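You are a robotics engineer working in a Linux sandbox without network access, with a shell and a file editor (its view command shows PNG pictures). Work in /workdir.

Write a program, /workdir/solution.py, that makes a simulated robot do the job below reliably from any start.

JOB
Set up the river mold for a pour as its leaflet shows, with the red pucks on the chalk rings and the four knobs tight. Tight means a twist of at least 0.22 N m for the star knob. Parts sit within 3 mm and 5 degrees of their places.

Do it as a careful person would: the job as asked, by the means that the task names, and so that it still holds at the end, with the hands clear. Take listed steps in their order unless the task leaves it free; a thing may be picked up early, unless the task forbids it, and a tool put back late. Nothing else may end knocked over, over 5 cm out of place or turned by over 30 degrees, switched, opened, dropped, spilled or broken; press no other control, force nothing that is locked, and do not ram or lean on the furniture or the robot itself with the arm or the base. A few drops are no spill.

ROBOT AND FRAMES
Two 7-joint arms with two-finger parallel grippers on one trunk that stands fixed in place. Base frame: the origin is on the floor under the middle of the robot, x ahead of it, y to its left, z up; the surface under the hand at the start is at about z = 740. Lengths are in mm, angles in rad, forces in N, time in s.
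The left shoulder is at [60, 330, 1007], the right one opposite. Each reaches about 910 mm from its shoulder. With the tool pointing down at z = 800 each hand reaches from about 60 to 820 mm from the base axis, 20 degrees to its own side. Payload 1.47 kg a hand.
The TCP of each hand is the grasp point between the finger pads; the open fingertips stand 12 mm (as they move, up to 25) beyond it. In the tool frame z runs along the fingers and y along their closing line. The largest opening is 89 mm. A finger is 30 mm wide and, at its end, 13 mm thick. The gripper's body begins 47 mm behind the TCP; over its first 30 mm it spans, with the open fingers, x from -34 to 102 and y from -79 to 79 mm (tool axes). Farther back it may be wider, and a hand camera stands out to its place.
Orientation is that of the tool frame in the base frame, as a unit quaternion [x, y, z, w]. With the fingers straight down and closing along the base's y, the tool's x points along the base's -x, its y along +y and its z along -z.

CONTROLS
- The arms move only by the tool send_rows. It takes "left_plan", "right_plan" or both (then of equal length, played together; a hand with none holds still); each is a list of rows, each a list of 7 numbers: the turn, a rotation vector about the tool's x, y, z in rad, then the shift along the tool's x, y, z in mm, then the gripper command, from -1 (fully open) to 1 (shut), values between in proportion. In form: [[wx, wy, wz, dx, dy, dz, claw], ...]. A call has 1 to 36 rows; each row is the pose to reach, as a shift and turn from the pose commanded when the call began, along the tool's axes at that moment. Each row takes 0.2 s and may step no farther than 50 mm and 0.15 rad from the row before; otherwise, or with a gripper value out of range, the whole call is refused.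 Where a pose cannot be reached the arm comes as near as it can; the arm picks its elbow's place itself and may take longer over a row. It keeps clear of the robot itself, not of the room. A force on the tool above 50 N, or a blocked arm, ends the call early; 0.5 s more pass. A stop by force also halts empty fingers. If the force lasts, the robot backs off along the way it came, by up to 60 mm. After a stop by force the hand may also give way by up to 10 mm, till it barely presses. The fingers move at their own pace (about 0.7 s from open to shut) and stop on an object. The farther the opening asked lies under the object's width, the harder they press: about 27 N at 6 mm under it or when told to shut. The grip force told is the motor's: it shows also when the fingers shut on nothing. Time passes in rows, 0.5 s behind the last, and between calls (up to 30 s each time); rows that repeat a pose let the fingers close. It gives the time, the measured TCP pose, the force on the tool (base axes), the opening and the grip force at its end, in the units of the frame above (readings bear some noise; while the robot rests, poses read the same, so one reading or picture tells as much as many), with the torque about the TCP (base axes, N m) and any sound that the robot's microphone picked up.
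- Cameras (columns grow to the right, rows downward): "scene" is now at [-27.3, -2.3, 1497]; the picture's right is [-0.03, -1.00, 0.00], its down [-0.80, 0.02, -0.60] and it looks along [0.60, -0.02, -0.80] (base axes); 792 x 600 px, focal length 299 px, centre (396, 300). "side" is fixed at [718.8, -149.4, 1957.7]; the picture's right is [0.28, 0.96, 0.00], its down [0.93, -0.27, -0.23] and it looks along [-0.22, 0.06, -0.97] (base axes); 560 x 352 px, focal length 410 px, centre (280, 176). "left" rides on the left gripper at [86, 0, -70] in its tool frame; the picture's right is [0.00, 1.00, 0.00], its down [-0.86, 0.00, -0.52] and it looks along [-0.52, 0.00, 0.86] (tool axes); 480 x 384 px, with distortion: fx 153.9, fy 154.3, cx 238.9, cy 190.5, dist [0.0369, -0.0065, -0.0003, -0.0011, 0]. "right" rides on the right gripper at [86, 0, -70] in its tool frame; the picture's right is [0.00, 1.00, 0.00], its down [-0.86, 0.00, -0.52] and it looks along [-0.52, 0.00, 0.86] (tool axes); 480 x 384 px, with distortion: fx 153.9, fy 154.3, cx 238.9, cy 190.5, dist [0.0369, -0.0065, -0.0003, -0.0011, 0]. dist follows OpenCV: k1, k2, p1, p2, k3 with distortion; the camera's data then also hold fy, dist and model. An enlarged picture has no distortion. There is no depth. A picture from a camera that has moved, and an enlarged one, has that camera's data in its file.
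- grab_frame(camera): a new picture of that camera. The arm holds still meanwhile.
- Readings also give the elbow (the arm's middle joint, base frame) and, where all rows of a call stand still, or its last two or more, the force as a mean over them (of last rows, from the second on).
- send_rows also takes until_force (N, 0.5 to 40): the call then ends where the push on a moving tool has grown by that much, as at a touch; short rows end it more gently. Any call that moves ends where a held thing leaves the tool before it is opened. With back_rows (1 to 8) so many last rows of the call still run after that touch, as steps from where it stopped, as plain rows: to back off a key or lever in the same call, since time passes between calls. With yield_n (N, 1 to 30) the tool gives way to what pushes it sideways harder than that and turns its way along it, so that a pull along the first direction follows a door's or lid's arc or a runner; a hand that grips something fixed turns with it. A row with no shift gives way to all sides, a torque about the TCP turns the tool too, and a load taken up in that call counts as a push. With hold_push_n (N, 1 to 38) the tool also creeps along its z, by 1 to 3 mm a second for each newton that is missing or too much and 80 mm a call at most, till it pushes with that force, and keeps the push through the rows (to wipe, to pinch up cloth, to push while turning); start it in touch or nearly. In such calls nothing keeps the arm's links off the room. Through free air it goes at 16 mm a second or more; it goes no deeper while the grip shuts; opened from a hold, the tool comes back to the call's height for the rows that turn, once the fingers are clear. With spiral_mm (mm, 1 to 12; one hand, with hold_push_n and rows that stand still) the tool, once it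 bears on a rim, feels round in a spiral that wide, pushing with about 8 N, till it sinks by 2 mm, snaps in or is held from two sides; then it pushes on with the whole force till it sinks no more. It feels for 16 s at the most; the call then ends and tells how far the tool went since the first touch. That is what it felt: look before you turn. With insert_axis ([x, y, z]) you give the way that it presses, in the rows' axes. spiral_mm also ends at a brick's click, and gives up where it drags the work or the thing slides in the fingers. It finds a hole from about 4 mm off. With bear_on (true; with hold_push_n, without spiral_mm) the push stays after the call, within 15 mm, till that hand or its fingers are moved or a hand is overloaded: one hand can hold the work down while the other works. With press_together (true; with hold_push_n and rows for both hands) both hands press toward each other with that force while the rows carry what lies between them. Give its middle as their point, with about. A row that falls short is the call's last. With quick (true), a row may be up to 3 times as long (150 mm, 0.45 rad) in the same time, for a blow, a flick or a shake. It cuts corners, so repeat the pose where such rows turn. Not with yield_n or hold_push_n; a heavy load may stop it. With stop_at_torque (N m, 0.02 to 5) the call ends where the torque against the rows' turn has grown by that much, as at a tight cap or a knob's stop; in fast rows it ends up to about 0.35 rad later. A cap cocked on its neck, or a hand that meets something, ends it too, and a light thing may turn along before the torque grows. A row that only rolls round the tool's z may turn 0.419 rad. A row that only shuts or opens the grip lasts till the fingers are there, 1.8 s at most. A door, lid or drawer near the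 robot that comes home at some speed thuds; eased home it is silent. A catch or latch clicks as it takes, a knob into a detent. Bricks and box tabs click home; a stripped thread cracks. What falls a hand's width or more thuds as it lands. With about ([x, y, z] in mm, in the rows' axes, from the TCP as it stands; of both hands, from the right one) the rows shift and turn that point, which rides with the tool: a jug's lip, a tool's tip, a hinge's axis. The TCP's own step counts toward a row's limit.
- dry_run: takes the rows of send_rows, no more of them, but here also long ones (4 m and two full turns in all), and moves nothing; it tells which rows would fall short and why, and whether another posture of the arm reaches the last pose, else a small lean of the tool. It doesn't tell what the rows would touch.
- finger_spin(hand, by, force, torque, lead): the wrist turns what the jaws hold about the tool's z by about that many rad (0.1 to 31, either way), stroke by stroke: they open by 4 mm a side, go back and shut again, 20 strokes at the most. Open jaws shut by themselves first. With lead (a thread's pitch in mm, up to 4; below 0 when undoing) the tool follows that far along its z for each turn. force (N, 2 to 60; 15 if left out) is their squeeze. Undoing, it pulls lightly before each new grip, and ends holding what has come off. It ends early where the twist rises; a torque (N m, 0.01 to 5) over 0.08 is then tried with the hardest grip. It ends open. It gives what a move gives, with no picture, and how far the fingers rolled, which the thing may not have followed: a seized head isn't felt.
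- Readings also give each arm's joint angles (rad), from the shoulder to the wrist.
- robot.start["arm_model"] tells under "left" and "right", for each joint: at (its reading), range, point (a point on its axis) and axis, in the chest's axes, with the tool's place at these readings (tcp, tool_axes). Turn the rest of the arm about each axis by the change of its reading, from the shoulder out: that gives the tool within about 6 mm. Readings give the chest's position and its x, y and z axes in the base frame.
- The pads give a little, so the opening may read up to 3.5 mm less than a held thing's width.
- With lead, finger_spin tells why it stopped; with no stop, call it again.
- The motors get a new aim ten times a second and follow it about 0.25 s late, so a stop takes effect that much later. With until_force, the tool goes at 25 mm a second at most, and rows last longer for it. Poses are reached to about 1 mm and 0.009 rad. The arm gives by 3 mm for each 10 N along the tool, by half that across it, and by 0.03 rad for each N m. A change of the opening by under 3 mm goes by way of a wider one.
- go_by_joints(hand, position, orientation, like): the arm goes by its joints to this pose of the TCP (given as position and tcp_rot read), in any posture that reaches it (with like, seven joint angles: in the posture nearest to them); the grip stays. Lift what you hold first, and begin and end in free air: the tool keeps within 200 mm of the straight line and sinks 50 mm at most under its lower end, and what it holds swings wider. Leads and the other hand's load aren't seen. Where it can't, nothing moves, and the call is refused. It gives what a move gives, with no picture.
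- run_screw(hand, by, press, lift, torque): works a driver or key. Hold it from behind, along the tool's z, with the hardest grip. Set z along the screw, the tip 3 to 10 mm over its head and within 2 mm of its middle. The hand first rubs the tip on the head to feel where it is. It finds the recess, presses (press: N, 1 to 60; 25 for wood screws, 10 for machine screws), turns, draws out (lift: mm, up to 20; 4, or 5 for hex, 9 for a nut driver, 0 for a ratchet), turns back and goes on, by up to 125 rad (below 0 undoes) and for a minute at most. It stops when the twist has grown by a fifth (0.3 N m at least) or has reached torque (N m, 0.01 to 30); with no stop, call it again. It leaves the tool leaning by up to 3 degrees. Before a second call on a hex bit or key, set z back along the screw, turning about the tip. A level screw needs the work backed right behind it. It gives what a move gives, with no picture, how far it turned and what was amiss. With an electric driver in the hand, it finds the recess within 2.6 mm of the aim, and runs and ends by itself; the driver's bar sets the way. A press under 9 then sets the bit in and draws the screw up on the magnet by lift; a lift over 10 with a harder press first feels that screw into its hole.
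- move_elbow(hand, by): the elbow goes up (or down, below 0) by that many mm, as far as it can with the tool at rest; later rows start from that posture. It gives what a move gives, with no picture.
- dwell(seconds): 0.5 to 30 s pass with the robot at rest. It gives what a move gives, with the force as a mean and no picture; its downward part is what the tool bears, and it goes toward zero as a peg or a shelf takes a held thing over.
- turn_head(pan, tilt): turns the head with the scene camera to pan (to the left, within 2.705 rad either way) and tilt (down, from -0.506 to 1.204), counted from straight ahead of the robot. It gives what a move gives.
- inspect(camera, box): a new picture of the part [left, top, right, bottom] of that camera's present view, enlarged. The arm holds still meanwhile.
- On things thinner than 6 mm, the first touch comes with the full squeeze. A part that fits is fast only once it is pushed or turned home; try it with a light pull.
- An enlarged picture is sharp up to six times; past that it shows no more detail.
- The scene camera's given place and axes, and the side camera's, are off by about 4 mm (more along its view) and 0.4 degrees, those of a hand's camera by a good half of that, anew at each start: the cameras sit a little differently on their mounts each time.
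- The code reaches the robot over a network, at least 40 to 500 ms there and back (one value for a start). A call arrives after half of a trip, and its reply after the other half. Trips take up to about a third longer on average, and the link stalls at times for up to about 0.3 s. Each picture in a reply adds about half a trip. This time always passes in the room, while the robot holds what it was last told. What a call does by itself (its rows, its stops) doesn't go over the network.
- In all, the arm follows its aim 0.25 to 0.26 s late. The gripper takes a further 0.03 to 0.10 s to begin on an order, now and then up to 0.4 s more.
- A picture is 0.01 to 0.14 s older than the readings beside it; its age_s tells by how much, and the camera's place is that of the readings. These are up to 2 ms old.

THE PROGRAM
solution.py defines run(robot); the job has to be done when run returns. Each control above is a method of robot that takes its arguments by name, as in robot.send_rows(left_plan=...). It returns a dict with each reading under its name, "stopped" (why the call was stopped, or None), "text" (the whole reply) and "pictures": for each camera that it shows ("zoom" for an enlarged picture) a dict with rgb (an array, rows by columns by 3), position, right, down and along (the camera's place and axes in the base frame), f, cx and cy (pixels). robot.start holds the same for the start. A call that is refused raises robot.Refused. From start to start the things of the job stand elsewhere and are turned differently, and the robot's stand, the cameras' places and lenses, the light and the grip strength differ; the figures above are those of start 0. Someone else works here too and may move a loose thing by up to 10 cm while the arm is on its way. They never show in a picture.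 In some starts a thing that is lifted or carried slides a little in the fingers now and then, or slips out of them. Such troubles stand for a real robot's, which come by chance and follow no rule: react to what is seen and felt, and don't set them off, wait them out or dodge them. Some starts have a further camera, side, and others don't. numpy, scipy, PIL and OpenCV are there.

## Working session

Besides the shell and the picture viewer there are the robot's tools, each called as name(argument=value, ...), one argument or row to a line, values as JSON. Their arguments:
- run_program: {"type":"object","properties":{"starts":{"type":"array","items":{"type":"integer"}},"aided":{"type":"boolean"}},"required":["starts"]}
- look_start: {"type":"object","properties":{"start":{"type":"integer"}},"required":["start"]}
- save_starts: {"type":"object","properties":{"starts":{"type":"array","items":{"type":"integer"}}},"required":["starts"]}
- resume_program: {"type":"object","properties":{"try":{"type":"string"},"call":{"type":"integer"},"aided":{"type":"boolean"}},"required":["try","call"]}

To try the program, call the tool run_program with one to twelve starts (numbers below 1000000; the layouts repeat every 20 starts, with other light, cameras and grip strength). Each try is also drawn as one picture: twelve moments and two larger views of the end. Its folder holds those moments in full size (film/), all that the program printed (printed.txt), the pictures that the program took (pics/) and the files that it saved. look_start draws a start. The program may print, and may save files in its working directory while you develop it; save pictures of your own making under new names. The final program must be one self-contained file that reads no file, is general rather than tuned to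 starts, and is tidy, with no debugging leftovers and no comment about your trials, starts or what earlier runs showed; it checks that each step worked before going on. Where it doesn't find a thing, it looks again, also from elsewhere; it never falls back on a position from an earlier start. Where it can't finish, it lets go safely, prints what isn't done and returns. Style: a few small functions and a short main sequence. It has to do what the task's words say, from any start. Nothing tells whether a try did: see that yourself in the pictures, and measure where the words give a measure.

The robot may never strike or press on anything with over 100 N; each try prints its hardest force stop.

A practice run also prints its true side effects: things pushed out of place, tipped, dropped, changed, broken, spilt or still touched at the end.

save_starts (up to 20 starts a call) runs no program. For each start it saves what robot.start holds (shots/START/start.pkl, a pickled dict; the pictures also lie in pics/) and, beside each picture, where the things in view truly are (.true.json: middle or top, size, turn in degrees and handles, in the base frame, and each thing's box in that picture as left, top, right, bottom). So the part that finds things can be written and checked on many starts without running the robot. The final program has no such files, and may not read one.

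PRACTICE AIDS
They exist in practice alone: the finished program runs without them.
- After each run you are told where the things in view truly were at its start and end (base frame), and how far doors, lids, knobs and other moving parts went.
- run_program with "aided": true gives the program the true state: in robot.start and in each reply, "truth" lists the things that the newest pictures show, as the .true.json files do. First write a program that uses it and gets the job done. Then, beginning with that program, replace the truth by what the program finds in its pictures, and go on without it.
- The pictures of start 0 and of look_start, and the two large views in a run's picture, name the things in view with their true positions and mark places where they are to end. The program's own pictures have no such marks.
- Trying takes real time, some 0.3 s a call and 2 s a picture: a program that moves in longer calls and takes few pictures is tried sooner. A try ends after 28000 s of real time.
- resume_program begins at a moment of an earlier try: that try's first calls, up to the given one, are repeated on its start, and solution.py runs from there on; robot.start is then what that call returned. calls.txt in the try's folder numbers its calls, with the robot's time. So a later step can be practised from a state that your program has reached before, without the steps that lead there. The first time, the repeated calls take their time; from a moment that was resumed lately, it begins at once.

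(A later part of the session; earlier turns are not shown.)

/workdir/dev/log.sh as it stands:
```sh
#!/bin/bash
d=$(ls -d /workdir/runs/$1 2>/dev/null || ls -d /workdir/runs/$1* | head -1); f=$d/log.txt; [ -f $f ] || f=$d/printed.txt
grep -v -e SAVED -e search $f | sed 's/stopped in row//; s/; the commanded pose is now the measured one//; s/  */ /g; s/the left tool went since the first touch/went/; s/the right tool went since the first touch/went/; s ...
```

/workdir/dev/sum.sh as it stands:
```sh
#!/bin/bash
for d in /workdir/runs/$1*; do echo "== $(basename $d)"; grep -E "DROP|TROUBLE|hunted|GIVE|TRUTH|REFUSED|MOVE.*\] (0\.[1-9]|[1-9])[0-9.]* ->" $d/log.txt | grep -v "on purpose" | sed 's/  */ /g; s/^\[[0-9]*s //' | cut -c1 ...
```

run_program(
  starts=[40,41,42,43,44,45,46,47,48,49,50,51],
)

```text
start 40: the program ran to its end; ended at 1516 s after 735 calls; force stops 0; side effects: none; picture: runs/025_start40/film.png
truly, at the start (base frame, mm): long mold wall middle [552.0, 167.0, 762.0], turned 8.0 degrees; short mold wall middle [526.0, 296.0, 762.0], turned -90.0 degrees; walnut slab middle [499.0, -283.0, 751.0], turned -3.0 degrees; clamp bar middle [550.0, -477.0, 748.0], turned 95.0 degrees; long mold wall middle [621.0, 241.0, 762.0], turned 0.0 degrees; short mold wall middle [473.0, 448.0, 762.0], turned -171.0 degrees; walnut slab middle [579.0, -381.0, 751.0], turned 177.0 degrees; clamp bar middle [522.0, -568.0, 748.0], turned 89.0 degrees; hold-down puck middle [394.0, 268.0, 751.0], turned -28.0 degrees; hold-down puck middle [592.0, 349.0, 751.0], turned 151.0 degrees; hold-down puck middle [722.0, 369.0, 751.0], turned -177.0 degrees; hold-down puck middle [368.0, 171.0, 751.0], turned -3.0 degrees; bubble level middle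 [522.0, 363.0, 747.0], turned -8.0 degrees; star knob middle [695.0, -13.0, 750.0], turned 96.0 degrees; star knob middle [738.0, 75.0, 750.0], turned -113.0 degrees; star knob middle [756.0, -224.0, 750.0], turned -169.0 degrees
truly, at the end (base frame, mm): long mold wall middle [581.0, -80.0, 775.0], turned 90.0 degrees; short mold wall middle [515.0, 57.0, 775.0], turned -90.0 degrees; walnut slab middle [478.0, -79.0, 770.0], turned -90.0 degrees; clamp bar middle [515.0, -156.0, 811.0], turned 90.0 degrees; long mold wall middle [449.0, -80.0, 775.0], turned -90.0 degrees; short mold wall middle [516.0, -216.0, 775.0], turned 90.0 degrees; walnut slab middle [552.0, -80.0, 770.0], turned 90.0 degrees; clamp bar middle [515.0, -4.0, 811.0], turned 90.0 degrees; hold-down puck middle [557.0, -155.0, 792.0], turned -68.0 degrees; hold-down puck middle [471.0, -154.0, 792.0], turned 101.0 degrees; hold-down puck middle [559.0, -5.0, 792.0], turned 143.0 degrees; hold-down puck middle [470.0, -5.0, 792.0], turned -23.0 degrees; bubble level middle [422.0, -79.0, 761.0], turned -60.0 degrees; star knob middle [425.0, -155.0, 829.0], turned 60.0 degrees; star knob middle [605.0, -5.0, 829.0], turned -154.0 degrees; star knob middle [425.0, -5.0, 829.0], turned -158.0 degrees
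Trying again: a slab is not where it was.

start 41: the program ran to its end; ended at 1424 s after 681 calls; force stops 0; side effects: none; picture: runs/025_start41/film.png
truly, at the start (base frame, mm): long mold wall middle [540.0, 229.0, 762.0], turned 7.0 degrees; short mold wall middle [483.0, 425.0, 762.0], turned -3.0 degrees; walnut slab middle [524.0, -208.0, 751.0], turned -2.0 degrees; clamp bar middle [494.0, -381.0, 748.0], turned 85.0 degrees; long mold wall middle [561.0, 314.0, 762.0], turned 10.0 degrees; short mold wall middle [736.0, 442.0, 762.0], turned -156.0 degrees; walnut slab middle [539.0, -292.0, 751.0], turned -180.0 degrees; clamp bar middle [622.0, -506.0, 748.0], turned -48.0 degrees; hold-down puck middle [396.0, 450.0, 751.0], turned -164.0 degrees; hold-down puck middle [555.0, 506.0, 751.0], turned 45.0 degrees; hold-down puck middle [604.0, 400.0, 751.0], turned 73.0 degrees; hold-down puck middle [410.0, 519.0, 751.0], turned 51.0 degrees; bubble level middle [592.0, 452.0, 747.0], turned -160.0 degrees; star knob middle [706.0, 169.0, 750.0], turned 2.0 degrees; star knob middle [702.0, 82.0, 750.0], turned 45.0 degrees; star knob middle [699.0, -91.0, 750.0], turned -153.0 degrees
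truly, at the end (base frame, mm): long mold wall middle [581.0, 20.0, 775.0], turned 90.0 degrees; short mold wall middle [515.0, -116.0, 775.0], turned -90.0 degrees; walnut slab middle [550.0, 19.0, 770.0], turned 90.0 degrees; clamp bar middle [515.0, -55.0, 811.0], turned 90.0 degrees; long mold wall middle [449.0, 20.0, 775.0], turned -90.0 degrees; short mold wall middle [515.0, 157.0, 775.0], turned 90.0 degrees; walnut slab middle [478.0, 21.0, 770.0], turned -90.0 degrees; clamp bar middle [514.0, 94.0, 811.0], turned 90.0 degrees; hold-down puck middle [470.0, 96.0, 792.0], turned 146.0 degrees; hold-down puck middle [559.0, 95.0, 792.0], turned -6.0 degrees; hold-down puck middle [558.0, -55.0, 792.0], turned 24.0 degrees; hold-down puck middle [471.0, -54.0, 792.0], turned -20.0 degrees; bubble level middle [422.0, 20.0, 761.0], turned 138.0 degrees; star knob middle [425.0, -55.0, 829.0], turned -77.0 degrees; star knob middle [605.0, 95.0, 829.0], turned -11.0 degrees; star knob middle [425.0, 95.0, 829.0], turned -153.0 degrees

start 42: the program ran to its end; ended at 1690 s after 725 calls; force stops 0; side effects: none; picture: runs/025_start42/film.png
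truly, at the start (base frame, mm): long mold wall middle [714.0, 167.0, 762.0], turned 87.0 degrees; short mold wall middle [623.0, 471.0, 762.0], turned -149.0 degrees; walnut slab middle [490.0, -233.0, 751.0], turned -173.0 degrees; clamp bar middle [424.0, -421.0, 748.0], turned -82.0 degrees; long mold wall middle [517.0, 230.0, 762.0], turned 0.0 degrees; short mold wall middle [530.0, 383.0, 762.0], turned -94.0 degrees; walnut slab middle [598.0, -326.0, 751.0], turned 0.0 degrees; clamp bar middle [425.0, -553.0, 748.0], turned 72.0 degrees; hold-down puck middle [489.0, 152.0, 751.0], turned 147.0 degrees; hold-down puck middle [515.0, 466.0, 751.0], turned 20.0 degrees; hold-down puck middle [378.0, 427.0, 751.0], turned -87.0 degrees; hold-down puck middle [459.0, 427.0, 751.0], turned 102.0 degrees; bubble level middle [586.0, 178.0, 747.0], turned -95.0 degrees; star knob middle [636.0, 91.0, 750.0], turned -14.0 degrees; star knob middle [332.0, -10.0, 750.0], turned 173.0 degrees; star knob middle [639.0, -133.0, 750.0], turned 103.0 degrees
truly, at the end (base frame, mm): long mold wall middle [531.0, -30.0, 775.0], turned 90.0 degrees; short mold wall middle [465.0, -166.0, 775.0], turned 90.0 degrees; walnut slab middle [429.0, -29.0, 770.0], turned -90.0 degrees; clamp bar middle [465.0, 46.0, 811.0], turned -90.0 degrees; long mold wall middle [399.0, -30.0, 775.0], turned -90.0 degrees; short mold wall middle [466.0, 106.0, 775.0], turned -90.0 degrees; walnut slab middle [502.0, -30.0, 770.0], turned 90.0 degrees; clamp bar middle [465.0, -105.0, 811.0], turned 90.0 degrees; hold-down puck middle [419.0, -105.0, 792.0], turned 57.0 degrees; hold-down puck middle [509.0, -105.0, 792.0], turned -40.0 degrees; hold-down puck middle [509.0, 45.0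, 792.0], turned -136.0 degrees; hold-down puck middle [419.0, 46.0, 792.0], turned 52.0 degrees; bubble level middle [372.0, -30.0, 761.0], turned -125.0 degrees; star knob middle [375.0, -105.0, 829.0], turned -77.0 degrees; star knob middle [555.0, 45.0, 829.0], turned 133.0 degrees; star knob middle [555.0, -105.0, 829.0], turned 65.0 degrees
Trying again: a short wall is not where it was.
Trying again: a slab is not where it was.

start 43: the program ran to its end; ended at 1528 s after 753 calls; force stops 0; side effects: none; picture: runs/025_start43/film.png
truly, at the start (base frame, mm): long mold wall middle [505.0, 135.0, 762.0], turned 0.0 degrees; short mold wall middle [498.0, 401.0, 762.0], turned 10.0 degrees; walnut slab middle [709.0, -335.0, 751.0], turned 2.0 degrees; clamp bar middle [512.0, -489.0, 748.0], turned -97.0 degrees; long mold wall middle [592.0, 206.0, 762.0], turned 2.0 degrees; short mold wall middle [670.0, 332.0, 762.0], turned -131.0 degrees; walnut slab middle [502.0, -417.0, 751.0], turned 179.0 degrees; clamp bar middle [476.0, -581.0, 748.0], turned -75.0 degrees; hold-down puck middle [440.0, 304.0, 751.0], turned -106.0 degrees; hold-down puck middle [375.0, 398.0, 751.0], turned 81.0 degrees; hold-down puck middle [594.0, 92.0, 751.0], turned -91.0 degrees; hold-down puck middle [401.0, 173.0, 751.0], turned -170.0 degrees; bubble level middle [567.0, 272.0, 747.0], turned -170.0 degrees; star knob middle [642.0, 37.0, 750.0], turned -88.0 degrees; star knob middle [685.0, -26.0, 750.0], turned 85.0 degrees; star knob middle [610.0, -167.0, 750.0], turned -5.0 degrees
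truly, at the end (base frame, mm): long mold wall middle [531.0, -79.0, 775.0], turned 90.0 degrees; short mold wall middle [465.0, -216.0, 775.0], turned -90.0 degrees; walnut slab middle [500.0, -80.0, 770.0], turned 90.0 degrees; clamp bar middle [465.0, -154.0, 811.0], turned -90.0 degrees; long mold wall middle [399.0, -80.0, 775.0], turned -90.0 degrees; short mold wall middle [465.0, 57.0, 775.0], turned -90.0 degrees; walnut slab middle [428.0, -80.0, 770.0], turned -90.0 degrees; clamp bar middle [465.0, -6.0, 811.0], turned -90.0 degrees; hold-down puck middle [509.0, -5.0, 792.0], turned -121.0 degrees; hold-down puck middle [510.0, -156.0, 792.0], turned 22.0 degrees; hold-down puck middle [420.0, -156.0, 792.0], turned -120.0 degrees; hold-down puck middle [421.0, -6.0, 792.0], turned -171.0 degrees; bubble level middle [372.0, -80.0, 761.0], turned 139.0 degrees; star knob middle [375.0, -155.0, 829.0], turned -153.0 degrees; star knob middle [555.0, -155.0, 829.0], turned 62.0 degrees; star knob middle [555.0, -5.0, 829.0], turned -9.0 degrees
Trying again: a puck is not where it was.

start 44: the program ran to its end; ended at 1489 s after 706 calls; force stops 0; side effects: none; picture: runs/025_start44/film.png
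truly, at the start (base frame, mm): long mold wall middle [559.0, 182.0, 762.0], turned -2.0 degrees; short mold wall middle [552.0, 320.0, 762.0], turned -96.0 degrees; walnut slab middle [512.0, -240.0, 751.0], turned -11.0 degrees; clamp bar middle [497.0, -410.0, 748.0], turned 87.0 degrees; long mold wall middle [564.0, 222.0, 762.0], turned 0.0 degrees; short mold wall middle [680.0, 351.0, 762.0], turned -26.0 degrees; walnut slab middle [540.0, -334.0, 751.0], turned 179.0 degrees; clamp bar middle [678.0, -507.0, 748.0], turned -119.0 degrees; hold-down puck middle [514.0, 400.0, 751.0], turned 162.0 degrees; hold-down puck middle [566.0, 369.0, 751.0], turned -42.0 degrees; hold-down puck middle [389.0, 337.0, 751.0], turned 169.0 degrees; hold-down puck middle [371.0, 163.0, 751.0], turned -23.0 degrees; bubble level middle [425.0, 412.0, 747.0], turned -114.0 degrees; star knob middle [721.0, 80.0, 750.0], turned 5.0 degrees; star knob middle [684.0, -20.0, 750.0], turned -71.0 degrees; star knob middle [687.0, -149.0, 750.0], turned -57.0 degrees
truly, at the end (base frame, mm): long mold wall middle [581.0, -30.0, 775.0], turned 90.0 degrees; short mold wall middle [516.0, 106.0, 775.0], turned -90.0 degrees; walnut slab middle [550.0, -30.0, 770.0], turned 90.0 degrees; clamp bar middle [515.0, 44.0, 811.0], turned 90.0 degrees; long mold wall middle [449.0, -30.0, 775.0], turned -90.0 degrees; short mold wall middle [516.0, -166.0, 775.0], turned -90.0 degrees; walnut slab middle [478.0, -29.0, 770.0], turned -90.0 degrees; clamp bar middle [515.0, -105.0, 811.0], turned -90.0 degrees; hold-down puck middle [558.0, -105.0, 792.0], turned 112.0 degrees; hold-down puck middle [470.0, -105.0, 792.0], turned -93.0 degrees; hold-down puck middle [559.0, 44.0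, 792.0], turned 139.0 degrees; hold-down puck middle [470.0, 45.0, 792.0], turned -23.0 degrees; bubble level middle [422.0, -30.0, 761.0], turned -165.0 degrees; star knob middle [425.0, -105.0, 829.0], turned -78.0 degrees; star knob middle [605.0, 45.0, 829.0], turned -82.0 degrees; star knob middle [605.0, -105.0, 829.0], turned -76.0 degrees

start 45: the program ran to its end; ended at 1569 s after 787 calls; force stops 0; side effects: none; picture: runs/025_start45/film.png
truly, at the start (base frame, mm): long mold wall middle [507.0, 114.0, 762.0], turned 0.0 degrees; short mold wall middle [475.0, 213.0, 762.0], turned -83.0 degrees; walnut slab middle [456.0, -285.0, 751.0], turned -6.0 degrees; clamp bar middle [449.0, -456.0, 748.0], turned -95.0 degrees; long mold wall middle [472.0, 157.0, 762.0], turned 2.0 degrees; short mold wall middle [680.0, 365.0, 762.0], turned -53.0 degrees; walnut slab middle [517.0, -380.0, 751.0], turned 175.0 degrees; clamp bar middle [545.0, -585.0, 748.0], turned -140.0 degrees; hold-down puck middle [425.0, 370.0, 751.0], turned 167.0 degrees; hold-down puck middle [380.0, 290.0, 751.0], turned 121.0 degrees; hold-down puck middle [592.0, 232.0, 751.0], turned -37.0 degrees; hold-down puck middle [356.0, 352.0, 751.0], turned -168.0 degrees; bubble level middle [575.0, 381.0, 747.0], turned -54.0 degrees; star knob middle [642.0, -301.0, 750.0], turned 1.0 degrees; star knob middle [627.0, -96.0, 750.0], turned 160.0 degrees; star knob middle [610.0, -22.0, 750.0], turned -115.0 degrees
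truly, at the end (base frame, mm): long mold wall middle [531.0, -80.0, 775.0], turned 90.0 degrees; short mold wall middle [465.0, 56.0, 775.0], turned -90.0 degrees; walnut slab middle [502.0, -81.0, 770.0], turned 90.0 degrees; clamp bar middle [465.0, -4.0, 811.0], turned -90.0 degrees; long mold wall middle [399.0, -80.0, 775.0], turned -90.0 degrees; short mold wall middle [465.0, -216.0, 775.0], turned 90.0 degrees; walnut slab middle [428.0, -81.0, 770.0], turned -90.0 degrees; clamp bar middle [466.0, -156.0, 811.0], turned -90.0 degrees; hold-down puck middle [418.0, -155.0, 792.0], turned 107.0 degrees; hold-down puck middle [509.0, -155.0, 792.0], turned 80.0 degrees; hold-down puck middle [421.0, -6.0, 792.0], turned -67.0 degrees; hold-down puck middle [509.0, -6.0, 792.0], turned 152.0 degrees; bubble level middle [372.0, -79.0, 761.0], turned -116.0 degrees; star knob middle [555.0, -155.0, 829.0], turned -11.0 degrees; star knob middle [375.0, -155.0, 829.0], turned 132.0 degrees; star knob middle [375.0, -5.0, 829.0], turned -153.0 degrees
Trying again: a short wall does not go into its place.
Trying again: a slab is not where it was.

start 46: the program ran to its end; ended at 1599 s after 797 calls; force stops 0; side effects: none; picture: runs/025_start46/film.png
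truly, at the start (base frame, mm): long mold wall middle [584.0, 48.0, 762.0], turned 1.0 degrees; short mold wall middle [422.0, 344.0, 762.0], turned 57.0 degrees; walnut slab middle [595.0, -390.0, 751.0], turned -10.0 degrees; clamp bar middle [499.0, -568.0, 748.0], turned -88.0 degrees; long mold wall middle [546.0, 93.0, 762.0], turned -4.0 degrees; short mold wall middle [721.0, 222.0, 762.0], turned -131.0 degrees; walnut slab middle [576.0, -496.0, 751.0], turned -176.0 degrees; clamp bar middle [508.0, -655.0, 748.0], turned 108.0 degrees; hold-down puck middle [618.0, 199.0, 751.0], turned 124.0 degrees; hold-down puck middle [401.0, 214.0, 751.0], turned 113.0 degrees; hold-down puck middle [489.0, 3.0, 751.0], turned -166.0 degrees; hold-down puck middle [548.0, 148.0, 751.0], turned 101.0 degrees; bubble level middle [585.0, 274.0, 747.0], turned -89.0 degrees; star knob middle [815.0, 79.0, 750.0], turned 60.0 degrees; star knob middle [687.0, -24.0, 750.0], turned 154.0 degrees; star knob middle [705.0, -89.0, 750.0], turned -121.0 degrees
truly, at the end (base frame, mm): long mold wall middle [581.0, -180.0, 775.0], turned 90.0 degrees; short mold wall middle [515.0, -316.0, 775.0], turned 90.0 degrees; walnut slab middle [551.0, -180.0, 770.0], turned 90.0 degrees; clamp bar middle [515.0, -255.0, 811.0], turned -90.0 degrees; long mold wall middle [449.0, -180.0, 775.0], turned -90.0 degrees; short mold wall middle [515.0, -44.0, 775.0], turned -90.0 degrees; walnut slab middle [478.0, -179.0, 770.0], turned -90.0 degrees; clamp bar middle [515.0, -104.0, 811.0], turned 90.0 degrees; hold-down puck middle [470.0, -104.0, 792.0], turned 94.0 degrees; hold-down puck middle [560.0, -255.0, 792.0], turned 63.0 degrees; hold-down puck middle [470.0,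 -255.0, 792.0], turned 104.0 degrees; hold-down puck middle [560.0, -104.0, 792.0], turned 81.0 degrees; bubble level middle [422.0, -180.0, 761.0], turned -138.0 degrees; star knob middle [605.0, -255.0, 829.0], turned 71.0 degrees; star knob middle [425.0, -105.0, 829.0], turned 135.0 degrees; star knob middle [605.0, -105.0, 829.0], turned -155.0 degrees
Trying again: a hand was stopped on its way.
Trying again: a hand was stopped on its way.

start 47: the program ran to its end; ended at 1646 s after 846 calls; force stops 0; side effects: none; picture: runs/025_start47/film.png
truly, at the start (base frame, mm): long mold wall middle [598.0, 88.0, 762.0], turned -6.0 degrees; short mold wall middle [787.0, 238.0, 762.0], turned 69.0 degrees; walnut slab middle [555.0, -326.0, 751.0], turned 1.0 degrees; clamp bar middle [570.0, -498.0, 748.0], turned -105.0 degrees; long mold wall middle [605.0, 137.0, 762.0], turned 0.0 degrees; short mold wall middle [670.0, 378.0, 762.0], turned 57.0 degrees; walnut slab middle [568.0, -405.0, 751.0], turned -175.0 degrees; clamp bar middle [637.0, -587.0, 748.0], turned -94.0 degrees; hold-down puck middle [489.0, 214.0, 751.0], turned 32.0 degrees; hold-down puck middle [435.0, 180.0, 751.0], turned -169.0 degrees; hold-down puck middle [449.0, 273.0, 751.0], turned 154.0 degrees; hold-down puck middle [629.0, 283.0, 751.0], turned 80.0 degrees; bubble level middle [672.0, 195.0, 747.0], turned -113.0 degrees; star knob middle [711.0, -229.0, 750.0], turned 72.0 degrees; star knob middle [707.0, -3.0, 750.0], turned -95.0 degrees; star knob middle [750.0, -133.0, 750.0], turned -102.0 degrees
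truly, at the end (base frame, mm): long mold wall middle [499.0, -130.0, 775.0], turned -90.0 degrees; short mold wall middle [565.0, -266.0, 775.0], turned 90.0 degrees; walnut slab middle [600.0, -130.0, 770.0], turned 89.0 degrees; clamp bar middle [566.0, -205.0, 811.0], turned -90.0 degrees; long mold wall middle [631.0, -130.0, 775.0], turned 90.0 degrees; short mold wall middle [565.0, 7.0, 775.0], turned 90.0 degrees; walnut slab middle [528.0, -131.0, 770.0], turned -90.0 degrees; clamp bar middle [565.0, -54.0, 811.0], turned -90.0 degrees; hold-down puck middle [520.0, -206.0, 792.0], turned -9.0 degrees; hold-down puck middle [609.0, -205.0, 792.0], turned 151.0 degrees; hold-down puck middle [521.0, -56.0, 792.0], turned 124.0 degrees; hold-down puck middle [609.0, -55.0, 792.0], turned 49.0 degrees; bubble level middle [471.0, -130.0, 761.0], turned -153.0 degrees; star knob middle [475.0, -55.0, 829.0], turned 63.0 degrees; star knob middle [655.0, -55.0, 829.0], turned -155.0 degrees; star knob middle [475.0, -205.0, 829.0], turned -76.0 degrees
Trying again: a knob is not where it was.

start 48: the program ran to its end; ended at 2113 s after 1034 calls; force stops 0; side effects: none; picture: runs/025_start48/film.png
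truly, at the start (base frame, mm): long mold wall middle [501.0, 161.0, 762.0], turned 0.0 degrees; short mold wall middle [299.0, 398.0, 762.0], turned 161.0 degrees; walnut slab middle [396.0, -230.0, 751.0], turned 3.0 degrees; clamp bar middle [460.0, -433.0, 748.0], turned -82.0 degrees; long mold wall middle [455.0, 237.0, 762.0], turned 0.0 degrees; short mold wall middle [656.0, 330.0, 762.0], turned -38.0 degrees; walnut slab middle [476.0, -354.0, 751.0], turned 177.0 degrees; clamp bar middle [409.0, -558.0, 748.0], turned -112.0 degrees; hold-down puck middle [290.0, 156.0, 751.0], turned 38.0 degrees; hold-down puck middle [363.0, 279.0, 751.0], turned -42.0 degrees; hold-down puck middle [533.0, 380.0, 751.0], turned -162.0 degrees; hold-down puck middle [383.0, 338.0, 751.0], turned -112.0 degrees; bubble level middle [515.0, 321.0, 747.0], turned -150.0 degrees; star knob middle [672.0, 217.0, 750.0], turned 48.0 degrees; star knob middle [622.0, -47.0, 750.0], turned -38.0 degrees; star knob middle [609.0, 71.0, 750.0], turned -68.0 degrees
truly, at the end (base frame, mm): long mold wall middle [481.0, -30.0, 775.0], turned 90.0 degrees; short mold wall middle [415.0, 106.0, 775.0], turned 90.0 degrees; walnut slab middle [452.0, -30.0, 770.0], turned 90.0 degrees; clamp bar middle [416.0, 45.0, 811.0], turned -90.0 degrees; long mold wall middle [349.0, -30.0, 775.0], turned -90.0 degrees; short mold wall middle [415.0, -166.0, 775.0], turned 90.0 degrees; walnut slab middle [378.0, -30.0, 770.0], turned -90.0 degrees; clamp bar middle [414.0, -106.0, 811.0], turned -90.0 degrees; hold-down puck middle [460.0, 45.0, 792.0], turned 68.0 degrees; hold-down puck middle [369.0, 44.0, 792.0], turned -71.0 degrees; hold-down puck middle [370.0, -104.0,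 792.0], turned 137.0 degrees; hold-down puck middle [460.0, -105.0, 792.0], turned -161.0 degrees; bubble level middle [322.0, -30.0, 761.0], turned 160.0 degrees; star knob middle [505.0, -105.0, 829.0], turned -4.0 degrees; star knob middle [325.0, 45.0, 829.0], turned -76.0 degrees; star knob middle [505.0, 45.0, 829.0], turned -6.0 degrees
Trying again: a hand was stopped on its way.
Trying again: a hand was stopped as it rose.
Trying again: a knob did not come along with the hand.
Trying again: a hand was stopped as it rose.
Trying again: a hand was stopped as it rose.
Trying again: a hand was stopped on its way.

start 49: the program ran to its end; ended at 1477 s after 788 calls; force stops 0; side effects: none; picture: runs/025_start49/film.png
truly, at the start (base frame, mm): long mold wall middle [429.0, 113.0, 762.0], turned -91.0 degrees; short mold wall middle [528.0, 60.0, 762.0], turned -81.0 degrees; walnut slab middle [610.0, -350.0, 751.0], turned -7.0 degrees; clamp bar middle [626.0, -523.0, 748.0], turned -94.0 degrees; long mold wall middle [606.0, 134.0, 762.0], turned -2.0 degrees; short mold wall middle [667.0, 232.0, 762.0], turned 143.0 degrees; walnut slab middle [616.0, -452.0, 751.0], turned 179.0 degrees; clamp bar middle [692.0, -589.0, 748.0], turned -85.0 degrees; hold-down puck middle [654.0, 80.0, 751.0], turned -161.0 degrees; hold-down puck middle [491.0, 261.0, 751.0], turned -59.0 degrees; hold-down puck middle [620.0, 327.0, 751.0], turned -65.0 degrees; hold-down puck middle [486.0, 333.0, 751.0], turned 68.0 degrees; bubble level middle [796.0, 134.0, 747.0], turned 165.0 degrees; star knob middle [551.0, 243.0, 750.0], turned -107.0 degrees; star knob middle [778.0, -143.0, 750.0], turned -105.0 degrees; star knob middle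 [716.0, -136.0, 750.0], turned 112.0 degrees
truly, at the end (base frame, mm): long mold wall middle [631.0, -130.0, 775.0], turned 90.0 degrees; short mold wall middle [564.0, -266.0, 775.0], turned -90.0 degrees; walnut slab middle [600.0, -130.0, 770.0], turned 90.0 degrees; clamp bar middle [565.0, -205.0, 811.0], turned -91.0 degrees; long mold wall middle [499.0, -130.0, 775.0], turned -90.0 degrees; short mold wall middle [564.0, 6.0, 775.0], turned 90.0 degrees; walnut slab middle [528.0, -130.0, 770.0], turned -90.0 degrees; clamp bar middle [565.0, -55.0, 811.0], turned -90.0 degrees; hold-down puck middle [610.0, -205.0, 792.0], turned 179.0 degrees; hold-down puck middle [610.0, -54.0, 792.0], turned -89.0 degrees; hold-down puck middle [520.0, -55.0, 792.0], turned -105.0 degrees; hold-down puck middle [522.0, -204.0, 792.0], turned 18.0 degrees; bubble level middle [472.0, -129.0, 761.0], turned 144.0 degrees; star knob middle [475.0, -55.0, 829.0], turned -154.0 degrees; star knob middle [475.0, -205.0, 829.0], turned -153.0 degrees; star knob middle [655.0, -205.0, 829.0], turned 63.0 degrees
Trying again: a slab is not where it was.

start 50: the program ran to its end; ended at 1337 s after 646 calls; force stops 0; side effects: none; picture: runs/025_start50/film.png
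truly, at the start (base frame, mm): long mold wall middle [664.0, 175.0, 762.0], turned -8.0 degrees; short mold wall middle [497.0, 337.0, 762.0], turned 171.0 degrees; walnut slab middle [488.0, -256.0, 751.0], turned 178.0 degrees; clamp bar middle [576.0, -398.0, 748.0], turned -93.0 degrees; long mold wall middle [586.0, 246.0, 762.0], turned 2.0 degrees; short mold wall middle [698.0, 355.0, 762.0], turned -154.0 degrees; walnut slab middle [511.0, -330.0, 751.0], turned -1.0 degrees; clamp bar middle [666.0, -477.0, 748.0], turned 74.0 degrees; hold-down puck middle [429.0, 396.0, 751.0], turned -37.0 degrees; hold-down puck middle [555.0, 405.0, 751.0], turned -36.0 degrees; hold-down puck middle [462.0, 464.0, 751.0], turned 116.0 degrees; hold-down puck middle [713.0, 482.0, 751.0], turned -88.0 degrees; bubble level middle [551.0, 299.0, 747.0], turned 103.0 degrees; star knob middle [618.0, 328.0, 750.0], turned -116.0 degrees; star knob middle [685.0, -141.0, 750.0], turned 106.0 degrees; star knob middle [677.0, -218.0, 750.0], turned -5.0 degrees
truly, at the end (base frame, mm): long mold wall middle [449.0, -30.0, 775.0], turned -90.0 degrees; short mold wall middle [515.0, -166.0, 775.0], turned 90.0 degrees; walnut slab middle [478.0, -30.0, 770.0], turned -90.0 degrees; clamp bar middle [515.0, 46.0, 811.0], turned -90.0 degrees; long mold wall middle [581.0, -30.0, 775.0], turned 90.0 degrees; short mold wall middle [516.0, 106.0, 775.0], turned 90.0 degrees; walnut slab middle [551.0, -30.0, 770.0], turned 90.0 degrees; clamp bar middle [516.0, -105.0, 811.0], turned 90.0 degrees; hold-down puck middle [560.0, 44.0, 792.0], turned -77.0 degrees; hold-down puck middle [471.0, -105.0, 792.0], turned -96.0 degrees; hold-down puck middle [560.0, -106.0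, 792.0], turned 56.0 degrees; hold-down puck middle [472.0, 45.0, 792.0], turned -137.0 degrees; bubble level middle [422.0, -30.0, 761.0], turned 63.0 degrees; star knob middle [605.0, 45.0, 829.0], turned -156.0 degrees; star knob middle [605.0, -105.0, 829.0], turned 68.0 degrees; star knob middle [425.0, -105.0, 829.0], turned -8.0 degrees

start 51: the program ran to its end; ended at 1624 s after 824 calls; force stops 0; side effects: none; picture: runs/025_start51/film.png
truly, at the start (base frame, mm): long mold wall middle [518.0, 251.0, 762.0], turned -3.0 degrees; short mold wall middle [394.0, 385.0, 762.0], turned -81.0 degrees; walnut slab middle [452.0, -222.0, 751.0], turned 0.0 degrees; clamp bar middle [531.0, -504.0, 748.0], turned 70.0 degrees; long mold wall middle [515.0, 310.0, 762.0], turned 0.0 degrees; short mold wall middle [450.0, 544.0, 762.0], turned -103.0 degrees; walnut slab middle [484.0, -315.0, 751.0], turned 175.0 degrees; clamp bar middle [450.0, -394.0, 748.0], turned 82.0 degrees; hold-down puck middle [613.0, 440.0, 751.0], turned -159.0 degrees; hold-down puck middle [454.0, 455.0, 751.0], turned -133.0 degrees; hold-down puck middle [332.0, 165.0, 751.0], turned 42.0 degrees; hold-down puck middle [350.0, 516.0, 751.0], turned 53.0 degrees; bubble level middle [396.0, 440.0, 747.0], turned -136.0 degrees; star knob middle [513.0, 401.0, 750.0], turned 134.0 degrees; star knob middle [732.0, -208.0, 750.0], turned -72.0 degrees; star knob middle [624.0, -139.0, 750.0], turned 120.0 degrees
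truly, at the end (base frame, mm): long mold wall middle [531.0, 20.0, 775.0], turned 90.0 degrees; short mold wall middle [465.0, 157.0, 775.0], turned -90.0 degrees; walnut slab middle [502.0, 20.0, 770.0], turned 90.0 degrees; clamp bar middle [465.0, -55.0, 811.0], turned 90.0 degrees; long mold wall middle [399.0, 20.0, 775.0], turned -90.0 degrees; short mold wall middle [465.0, -116.0, 775.0], turned 90.0 degrees; walnut slab middle [429.0, 21.0, 770.0], turned -90.0 degrees; clamp bar middle [466.0, 94.0, 811.0], turned 90.0 degrees; hold-down puck middle [510.0, 95.0, 792.0], turned 155.0 degrees; hold-down puck middle [422.0, 97.0, 792.0], turned 176.0 degrees; hold-down puck middle [510.0, -54.0, 792.0], turned 42.0 degrees; hold-down puck middle [421.0, -54.0, 792.0], turned -27.0 degrees; bubble level middle [372.0, 20.0, 761.0], turned 165.0 degrees; star knob middle [375.0, 95.0, 829.0], turned 67.0 degrees; star knob middle [555.0, -55.0, 829.0], turned -76.0 degrees; star knob middle [555.0, 95.0, 829.0], turned 135.0 degrees
Trying again: a long wall has slipped from the fingers.
Trying again: a hand was stopped on its way.
Trying again: a long wall is not where it was.
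Trying again: a short wall is not where it was.
```

```bash
cd /workdir; ls runs/025_start40 | grep -v -E "^d[0-9]|^state|^drop"; grep -c OK /tmp/hh_all.txt; grep -v OK /tmp/hh_all.txt | cut -c1-80; for s in 46 48 51; do echo == $s; dev/log.sh 025_start$s | grep -B4 -E "TROUBLE a (hand|knob)" | cut -c1-250; done
```

```text
calls.txt
film
film.png
log.txt
pics
printed.txt
solution.py
71
35 clamp bar BAD share 0.42 tot 0.42 err 230 tilt 68/2 22s
26 knob BAD share 0.95 tot 0.95 err 966 tilt 0/0 62s
30 knob BAD share 1.09 tot 1.09 err 117 tilt 0/180 27s
33 knob BAD share 0.56 tot 0.56 err 30 tilt 90/90 25s
36 knob BAD share 0.45 tot 0.45 err 122 tilt 93/90 41s
38 knob BAD share 0.82 tot 0.82 err 933 tilt 100/0 22s
51 knob BAD share 0.60 tot 0.60 err 25 tilt 105/90 20s
75 knob BAD share 0.89 tot 0.89 err 919 tilt 90/0 15s
39 level BAD share 1.01 tot 1.01 err 9 tilt 90/90 21s
20 long wall BAD share -0.00 tot -0.00 err 260 tilt 55/14 38s
46 puck BAD share 0.50 tot 0.50 err 850 tilt 80/180 25s
84 puck BAD share 0.35 tot 0.35 err 817 tilt 53/90 13s
3 short wall BAD share 0.66 tot 0.66 err 115 tilt 0/101 14s
76 slab BAD share 0.33 tot 0.33 err 9 tilt 162/180 16s
== 46
[214s #149] sight short wall 0.91 [-0.1 -1.1 0. 0. 0. -1. ] 49
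[217s #152] at grasp [ 0.1 -0.5 0.3 0. 0. -0. ]
[218s #153] width 12.2
[222s #156] > left stopped (left hand): the held thing left the tool [-0.3, -0.2, 0.3] [0.0, 0.03, 0.02]
[222s #156] TROUBLE a hand was stopped on its way
--
[696s #551] sight clamp bar 0.98 [0.7 1.8 0. 0. 0. 1.9] 173
[699s #554] at grasp [-2.3 3. -0.7 -4.6 3.3 1.8]
[700s #555] width 25.9
[704s #558] > right stopped (right hand): the held thing left the tool [0.1, -0.3, 0.1] [-0.01, 0.0, -0.02]
[704s #558] TROUBLE a hand was stopped on its way
== 48
[180s #114] at grasp [ 1.9 -0.1 -1.1 -2.7 -3.6 -4.1]
[181s #115] width 12.0
[184s #117] > left heard: thud [-0.2, -0.7, -1.0] [0.0, -0.01, 0.0]
[185s #118] > left stopped (left hand): the held thing left the tool [-0.2, 0.7, -0.8] [-0.03, -0.01, 0.0]
[185s #118] TROUBLE a hand was stopped on its way
--
[542s #348] > right 1 (right hand): touch [0.5, -0.3, 1.1] [0.09, -0.01, -0.01]
[542s #348] at grasp [ 1. -0.8 -1.4 -2.1 1.9 0.9]
[544s #349] width 35.9
[546s #351] > right 2 (right hand): the held thing left the tool [-0.3, -0.3, 0.4] [-0.01, -0.02, -0.01]
[546s #351] TROUBLE a hand was stopped as it rose
--
[1307s #726] sight knob 0.7 [ 0.5 -0.2 0. 0. 0. -4.8] 225
[1310s #729] at grasp [ 0.7 0.5 1.6 -4. 0.5 -0.6]
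[1312s #730] width 35.0
[1314s #731] > right 4 (right hand): the held thing left the tool [0.2, 0.0, 0.4] [-0.04, 0.02, -0.03]
[1314s #731] TROUBLE a knob did not come along with the hand
--
[1400s #761] sight knob 0.64 [-0.9 0.5 0. 0. 0. 9.2] 229
[1404s #764] at grasp [-0.2 -1.7 -1.8 0.7 -2.7 -1.5]
[1405s #765] width 34.1
[1409s #767] > right 4 (right hand): the held thing left the tool [0.3, -0.3, -0.3] [-0.03, 0.0, 0.02]
[1409s #767] TROUBLE a hand was stopped as it rose
--
[1676s #847] sight knob 0.66 [-1.5 1. 0. 0. 0. 1.6] 251
[1680s #850] at grasp [-1.6 -1.7 -0.5 -0.2 -2. -0.3]
[1682s #851] width 34.2
[1685s #853] > right 4 (right hand): the held thing left the tool [-0.4, 0.5, 1.0] [-0.01, -0.04, 0.0]
[1685s #853] TROUBLE a hand was stopped as it rose
--
[1850s #945] sight knob 0.65 [0.5 0.8 0. 0. 0. 0.8] 269
[1853s #948] at grasp [ 0.9 1.3 -0.3 -0.4 -2. -0.2]
[1854s #949] width 34.0
[1858s #952] > right stopped (right hand): the held thing left the tool [-0.7, 0.1, -0.2] [0.0, -0.03, 0.0]
[1858s #952] TROUBLE a hand was stopped on its way
== 51
[203s #108] sight long wall 0.88 [-0.1 -0.9 0. 0. 0. -1.4] 27
[206s #111] at grasp [-1.5 0.7 -0.3 1.8 -6.1 -4.3]
[207s #112] width 12.2
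[212s #115] > left stopped (left hand): the held thing left the tool [-2.2, -3.2, 0.6] [0.23, -0.1, 0.02]
[212s #115] TROUBLE a hand was stopped on its way
```

```bash
cd /workdir; dev/sum.sh 025 ; for s in 40 42 45 49; do echo == $s; dev/log.sh 025_start$s | grep -B3 -E "TROUBLE a (slab|short wall) is not" | cut -c1-150; done; dev/log.sh 025_start45 | grep -B32 "does not go" | cut -c1-140
```

```text
== 025_start40
#183] TROUBLE a slab is not where it was
== 025_start41
== 025_start42
#97] TROUBLE a short wall is not where it was
#222] TROUBLE a slab is not where it was
== 025_start43
#295] MOVE long wall right [539.1 -79.96 796.78] 0.1 -> [530.25 -79.46 797. ] 16.1
#324] TROUBLE a puck is not where it was
== 025_start44
== 025_start45
#180] TROUBLE a short wall does not go into its place
#319] TROUBLE a slab is not where it was
== 025_start46
#156] TROUBLE a hand was stopped on its way
#174] hunted short wall 1.24 [422.99 324.43 746. ] 1.57 51
#174] MOVE short wall left [405.96 310.5 746. ] 1.57 -> [385. -30.33 945.79] 3.8
#558] TROUBLE a hand was stopped on its way
== 025_start47
#50] hunted knob 0.9 [ 711.09 -228.85 750. ] 0.0 11
#692] TROUBLE a knob is not where it was
== 025_start48
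#118] TROUBLE a hand was stopped on its way
#139] hunted short wall 1.0 [612.94 334.52 746. ] 1.57 37
#173] MOVE short wall left [625.6 316.53 746. ] 1.57 -> [385. -30.33 945.79] 3.6
#351] TROUBLE a hand was stopped as it rose
#731] TROUBLE a knob did not come along with the hand
#755] hunted knob 0.95 [623.42 99.7 753.06] 0.72 227
#767] TROUBLE a hand was stopped as it rose
#804] MOVE knob left [628.13 104.28 760.61] 0.72 -> [484.16 195.76 766. ] 3.5
#853] TROUBLE a hand was stopped as it rose
#874] hunted knob 1.06 [464.73 166.65 750. ] 3.14 253
#874] MOVE knob left [464.73 166.65 740. ] 3.14 -> [430. -36.18 945. ] 5.3
#952] TROUBLE a hand was stopped on its way
== 025_start49
#219] TROUBLE a slab is not where it was
#764] MOVE long wall right [ 636.17 -130.25 796.78] 0.1 -> [ 631.77 -129.76 797. ] 16.1
== 025_start50
== 025_start51
#57] TROUBLE a long wall has slipped from the fingers
#81] hunted long wall 0.78 [400. 20.36 774.13] 0.0 19
#115] TROUBLE a hand was stopped on its way
#138] hunted long wall 1.01 [485.96 153.17 764.47] 1.57 29
#138] MOVE long wall right [464.51 148.3 764.47] 1.57 -> [385. 30.33 945.79] 4.8
#198] TROUBLE a long wall is not where it was
#244] TROUBLE a short wall is not where it was
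== 40
[236s #173] MOVE slab right [ 576.51 -379.55 762. ] 0.0 -> [496.83 -78.8 781. ] 4.5
[249s #181] sight slab 0.66 [-1.7 -0.2 0. 0. 0. -2.8] 62
[254s #183] sight slab 0.07 [-0.3 1.2 0. 0. 0. -1.3] 63
[254s #183] TROUBLE a slab is not where it was
== 42
[168s #89] MOVE short wall left [529.19 383.99 784. ] 0.0 -> [464.21 106.57 797. ] 2.7
[177s #95] sight short wall 0.88 [ 1.9 0.5 0. 0. 0. -4.1] 30
[181s #97] sight short wall 0.01 [0.2 0.2 0. 0. 0. 0.4] 31
[181s #97] TROUBLE a short wall is not where it was
--
[366s #218] sight slab 0.81 [-1.1 1. 0. 0. 0. 1. ] 70
[368s #220] > right 2 (right hand): touch [0.3, 0.2, 0.2] [0.0, -0.02, 0.02]
[374s #222] sight slab 0.32 [ 9.8 -1.3 0. 0. 0. -8.3] 71
[374s #222] TROUBLE a slab is not where it was
== 45
[412s #310] MOVE slab right [ 455.95 -284.63 762. ] 0.0 -> [481.76 -79.82 781. ] 9.3
[417s #317] sight slab 0.74 [ 1.1 -0.7 0. 0. 0. 1.9] 114
[422s #319] sight slab 0.05 [ 2.3 0.7 0. 0. 0. -4.4] 115
[422s #319] TROUBLE a slab is not where it was
== 49
[277s #208] MOVE slab right [ 610. -350.02 762. ] 0.0 -> [ 583.17 -129.83 781. ] 5.0
[289s #217] sight slab 0.76 [-0.7 0.6 0. 0. 0. -0.6] 68
[294s #219] sight slab 0.03 [ 0.3 -0.6 0. 0. 0. 0.4] 69
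[294s #219] TROUBLE a slab is not where it was
[159s #99] sight short wall 0.89 [-0.1 0. 0. 0. 0. -6.2] 30
[163s #101] sight short wall 0.94 [-1. -0.1 0. 0. 0. 1.6] 31
[166s #104] at grasp [ 0.2 1.8 -0.1 -1.3 -2.5 -5.1]
[167s #105] width 12.0
[172s #108] watch 0.53 0.58 moved [ 0.2 -0. 1.2 0. 27.6 0.3] 33 off [ -1. -0.7 111.7 -1.3 28.1 1.6]
[177s #112] watch 0.58 0.58 moved [-0.3 -0. -0.4 -0. 2.4 1.1] 35 off [ 0. 0.1 49.7 4.8 7.4 3. ]
[179s #116] > left 1 (left hand): touch [-0.4, -0.2, -1.1] [-0.01, -0.04, 0.0]
[179s #116] watch 0.76 0.76 moved [-0.2 -0.1 -0.3 -0. 5.2 1.4] 37 off [ 0.3 0.2 43.2 4.3 11.4 5.3]
[187s #120] watch 0.75 0.75 moved [ 0. -0. 0.3 -0. 4.3 0.7] 39 off [-0.5 0.1 41.9 -3.2 -7.4 -1. ]
[189s #124] > left 1 (left hand): touch [-0.7, -0.5, 0.0] [0.02, 0.01, -0.01]
[189s #124] watch 0.77 0.77 moved [ 0. 0. 0.4 -0. 1.4 0.2] 41 off [-0.3 -0.3 41.9 -3. -6.2 -0.4]
[197s #128] watch 0.69 0.74 moved [-0. -0. -0.5 -0. -7.9 -0.1] 43 off [ 0.5 0.5 40.2 0.9 -4.9 -1.5]
[199s #132] > left 1 (left hand): touch [-0.1, 0.6, -0.4] [0.02, -0.09, 0.02]
[199s #132] watch 0.71 0.71 moved [-0.2 -0. 0.3 -0. 0.3 0.8] 45 off [ 0.6 0.4 40.4 1.2 -5.9 2.5]
[201s #136] watch 0.57 0.57 moved [-0. -0. -0.1 0. -4.5 -0.9] 47 off [-1.1 0.2 50. 2.7 0.2 -7.4]
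[203s #140] > left 1 (left hand): touch [0.0, 0.7, 1.1] [0.0, -0.05, 0.01]
[203s #140] watch 0.70 0.70 moved [-0.1 0.1 0.2 0. 2.6 -0.9] 49 off [-0.2 -0.3 41.2 3.1 0.3 -8.1]
[211s #144] watch 0.73 0.73 moved [ 0.1 -0.1 0. -0. -0.7 1. ] 51 off [ 0.1 0.8 40.7 -3.7 -4.5 8.5]
[213s #148] > left 1 (left hand): touch [-0.3, -0.1, 2.6] [-0.02, -0.18, -0.02]
[213s #148] watch 0.58 0.58 moved [-0.1 -0.6 -0.5 -0.1 -3.7 8.6] 53 off [-0.2 1.5 41.4 -6.7 -6.2 18.5]
[221s #152] watch 0.71 0.71 moved [ 0. 0.6 0.4 0. 2.9 -8. ] 55 off [ -0.2 -0.7 41. 3.5 3.2 -11.9]
[223s #156] > left 1 (left hand): touch [-0.1, -0.7, -0.4] [-0.01, 0.0, -0.02]
[223s #156] watch 0.64 0.64 moved [-0.6 -0. 0.5 0. -7. 1.7] 57 off [-0.4 -0.4 40.7 3.3 -6.2 -6.9]
[225s #160] watch 0.48 0.54 moved [ 0. 0.1 -0.4 0. -14.1 -2. ] 59 off [ -0.3 -0.2 50.5 -3.1 -10.8 -8. ]
[228s #164] > left 1 (left hand): touch [-0.5, -0.4, 0.8] [0.04, -0.04, -0.05]
[228s #164] watch 0.75 0.75 moved [-0. 0. 0.2 0. 0.5 0.3] 61 off [ -0.1 -0. 40.4 -3.3 -10.6 -7.4]
[236s #168] watch 0.73 0.73 moved [ 0.1 -0. 0.1 -0. -1.3 -0.9] 63 off [-0.3 0.5 40.8 4. 1.6 2.7]
[238s #172] > left 1 (left hand): touch [0.3, -0.5, 0.3] [0.01, -0.01, 0.02]
[238s #172] watch 0.74 0.74 moved [-0.2 0.1 0. 0. -3.7 0.2] 65 off [ 0.5 -0.1 40.7 5.4 -3.3 3.7]
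[245s #176] watch 0.76 0.76 moved [ 0.1 -0.1 0.2 -0. 0.6 1. ] 67 off [-0.6 -0.1 40.8 -1.9 -1.8 3.6]
[248s #180] > left 1 (left hand): touch [-0.7, -0.4, -0.4] [0.0, -0.05, -0.01]
[248s #180] watch 0.61 0.61 moved [ -0.7 0.1 0.4 0. -12.4 -0.5] 69 off [ -0.6 -0.4 41.1 -1.5 -15.9 5. ]
[248s #180] TROUBLE a short wall does not go into its place
```

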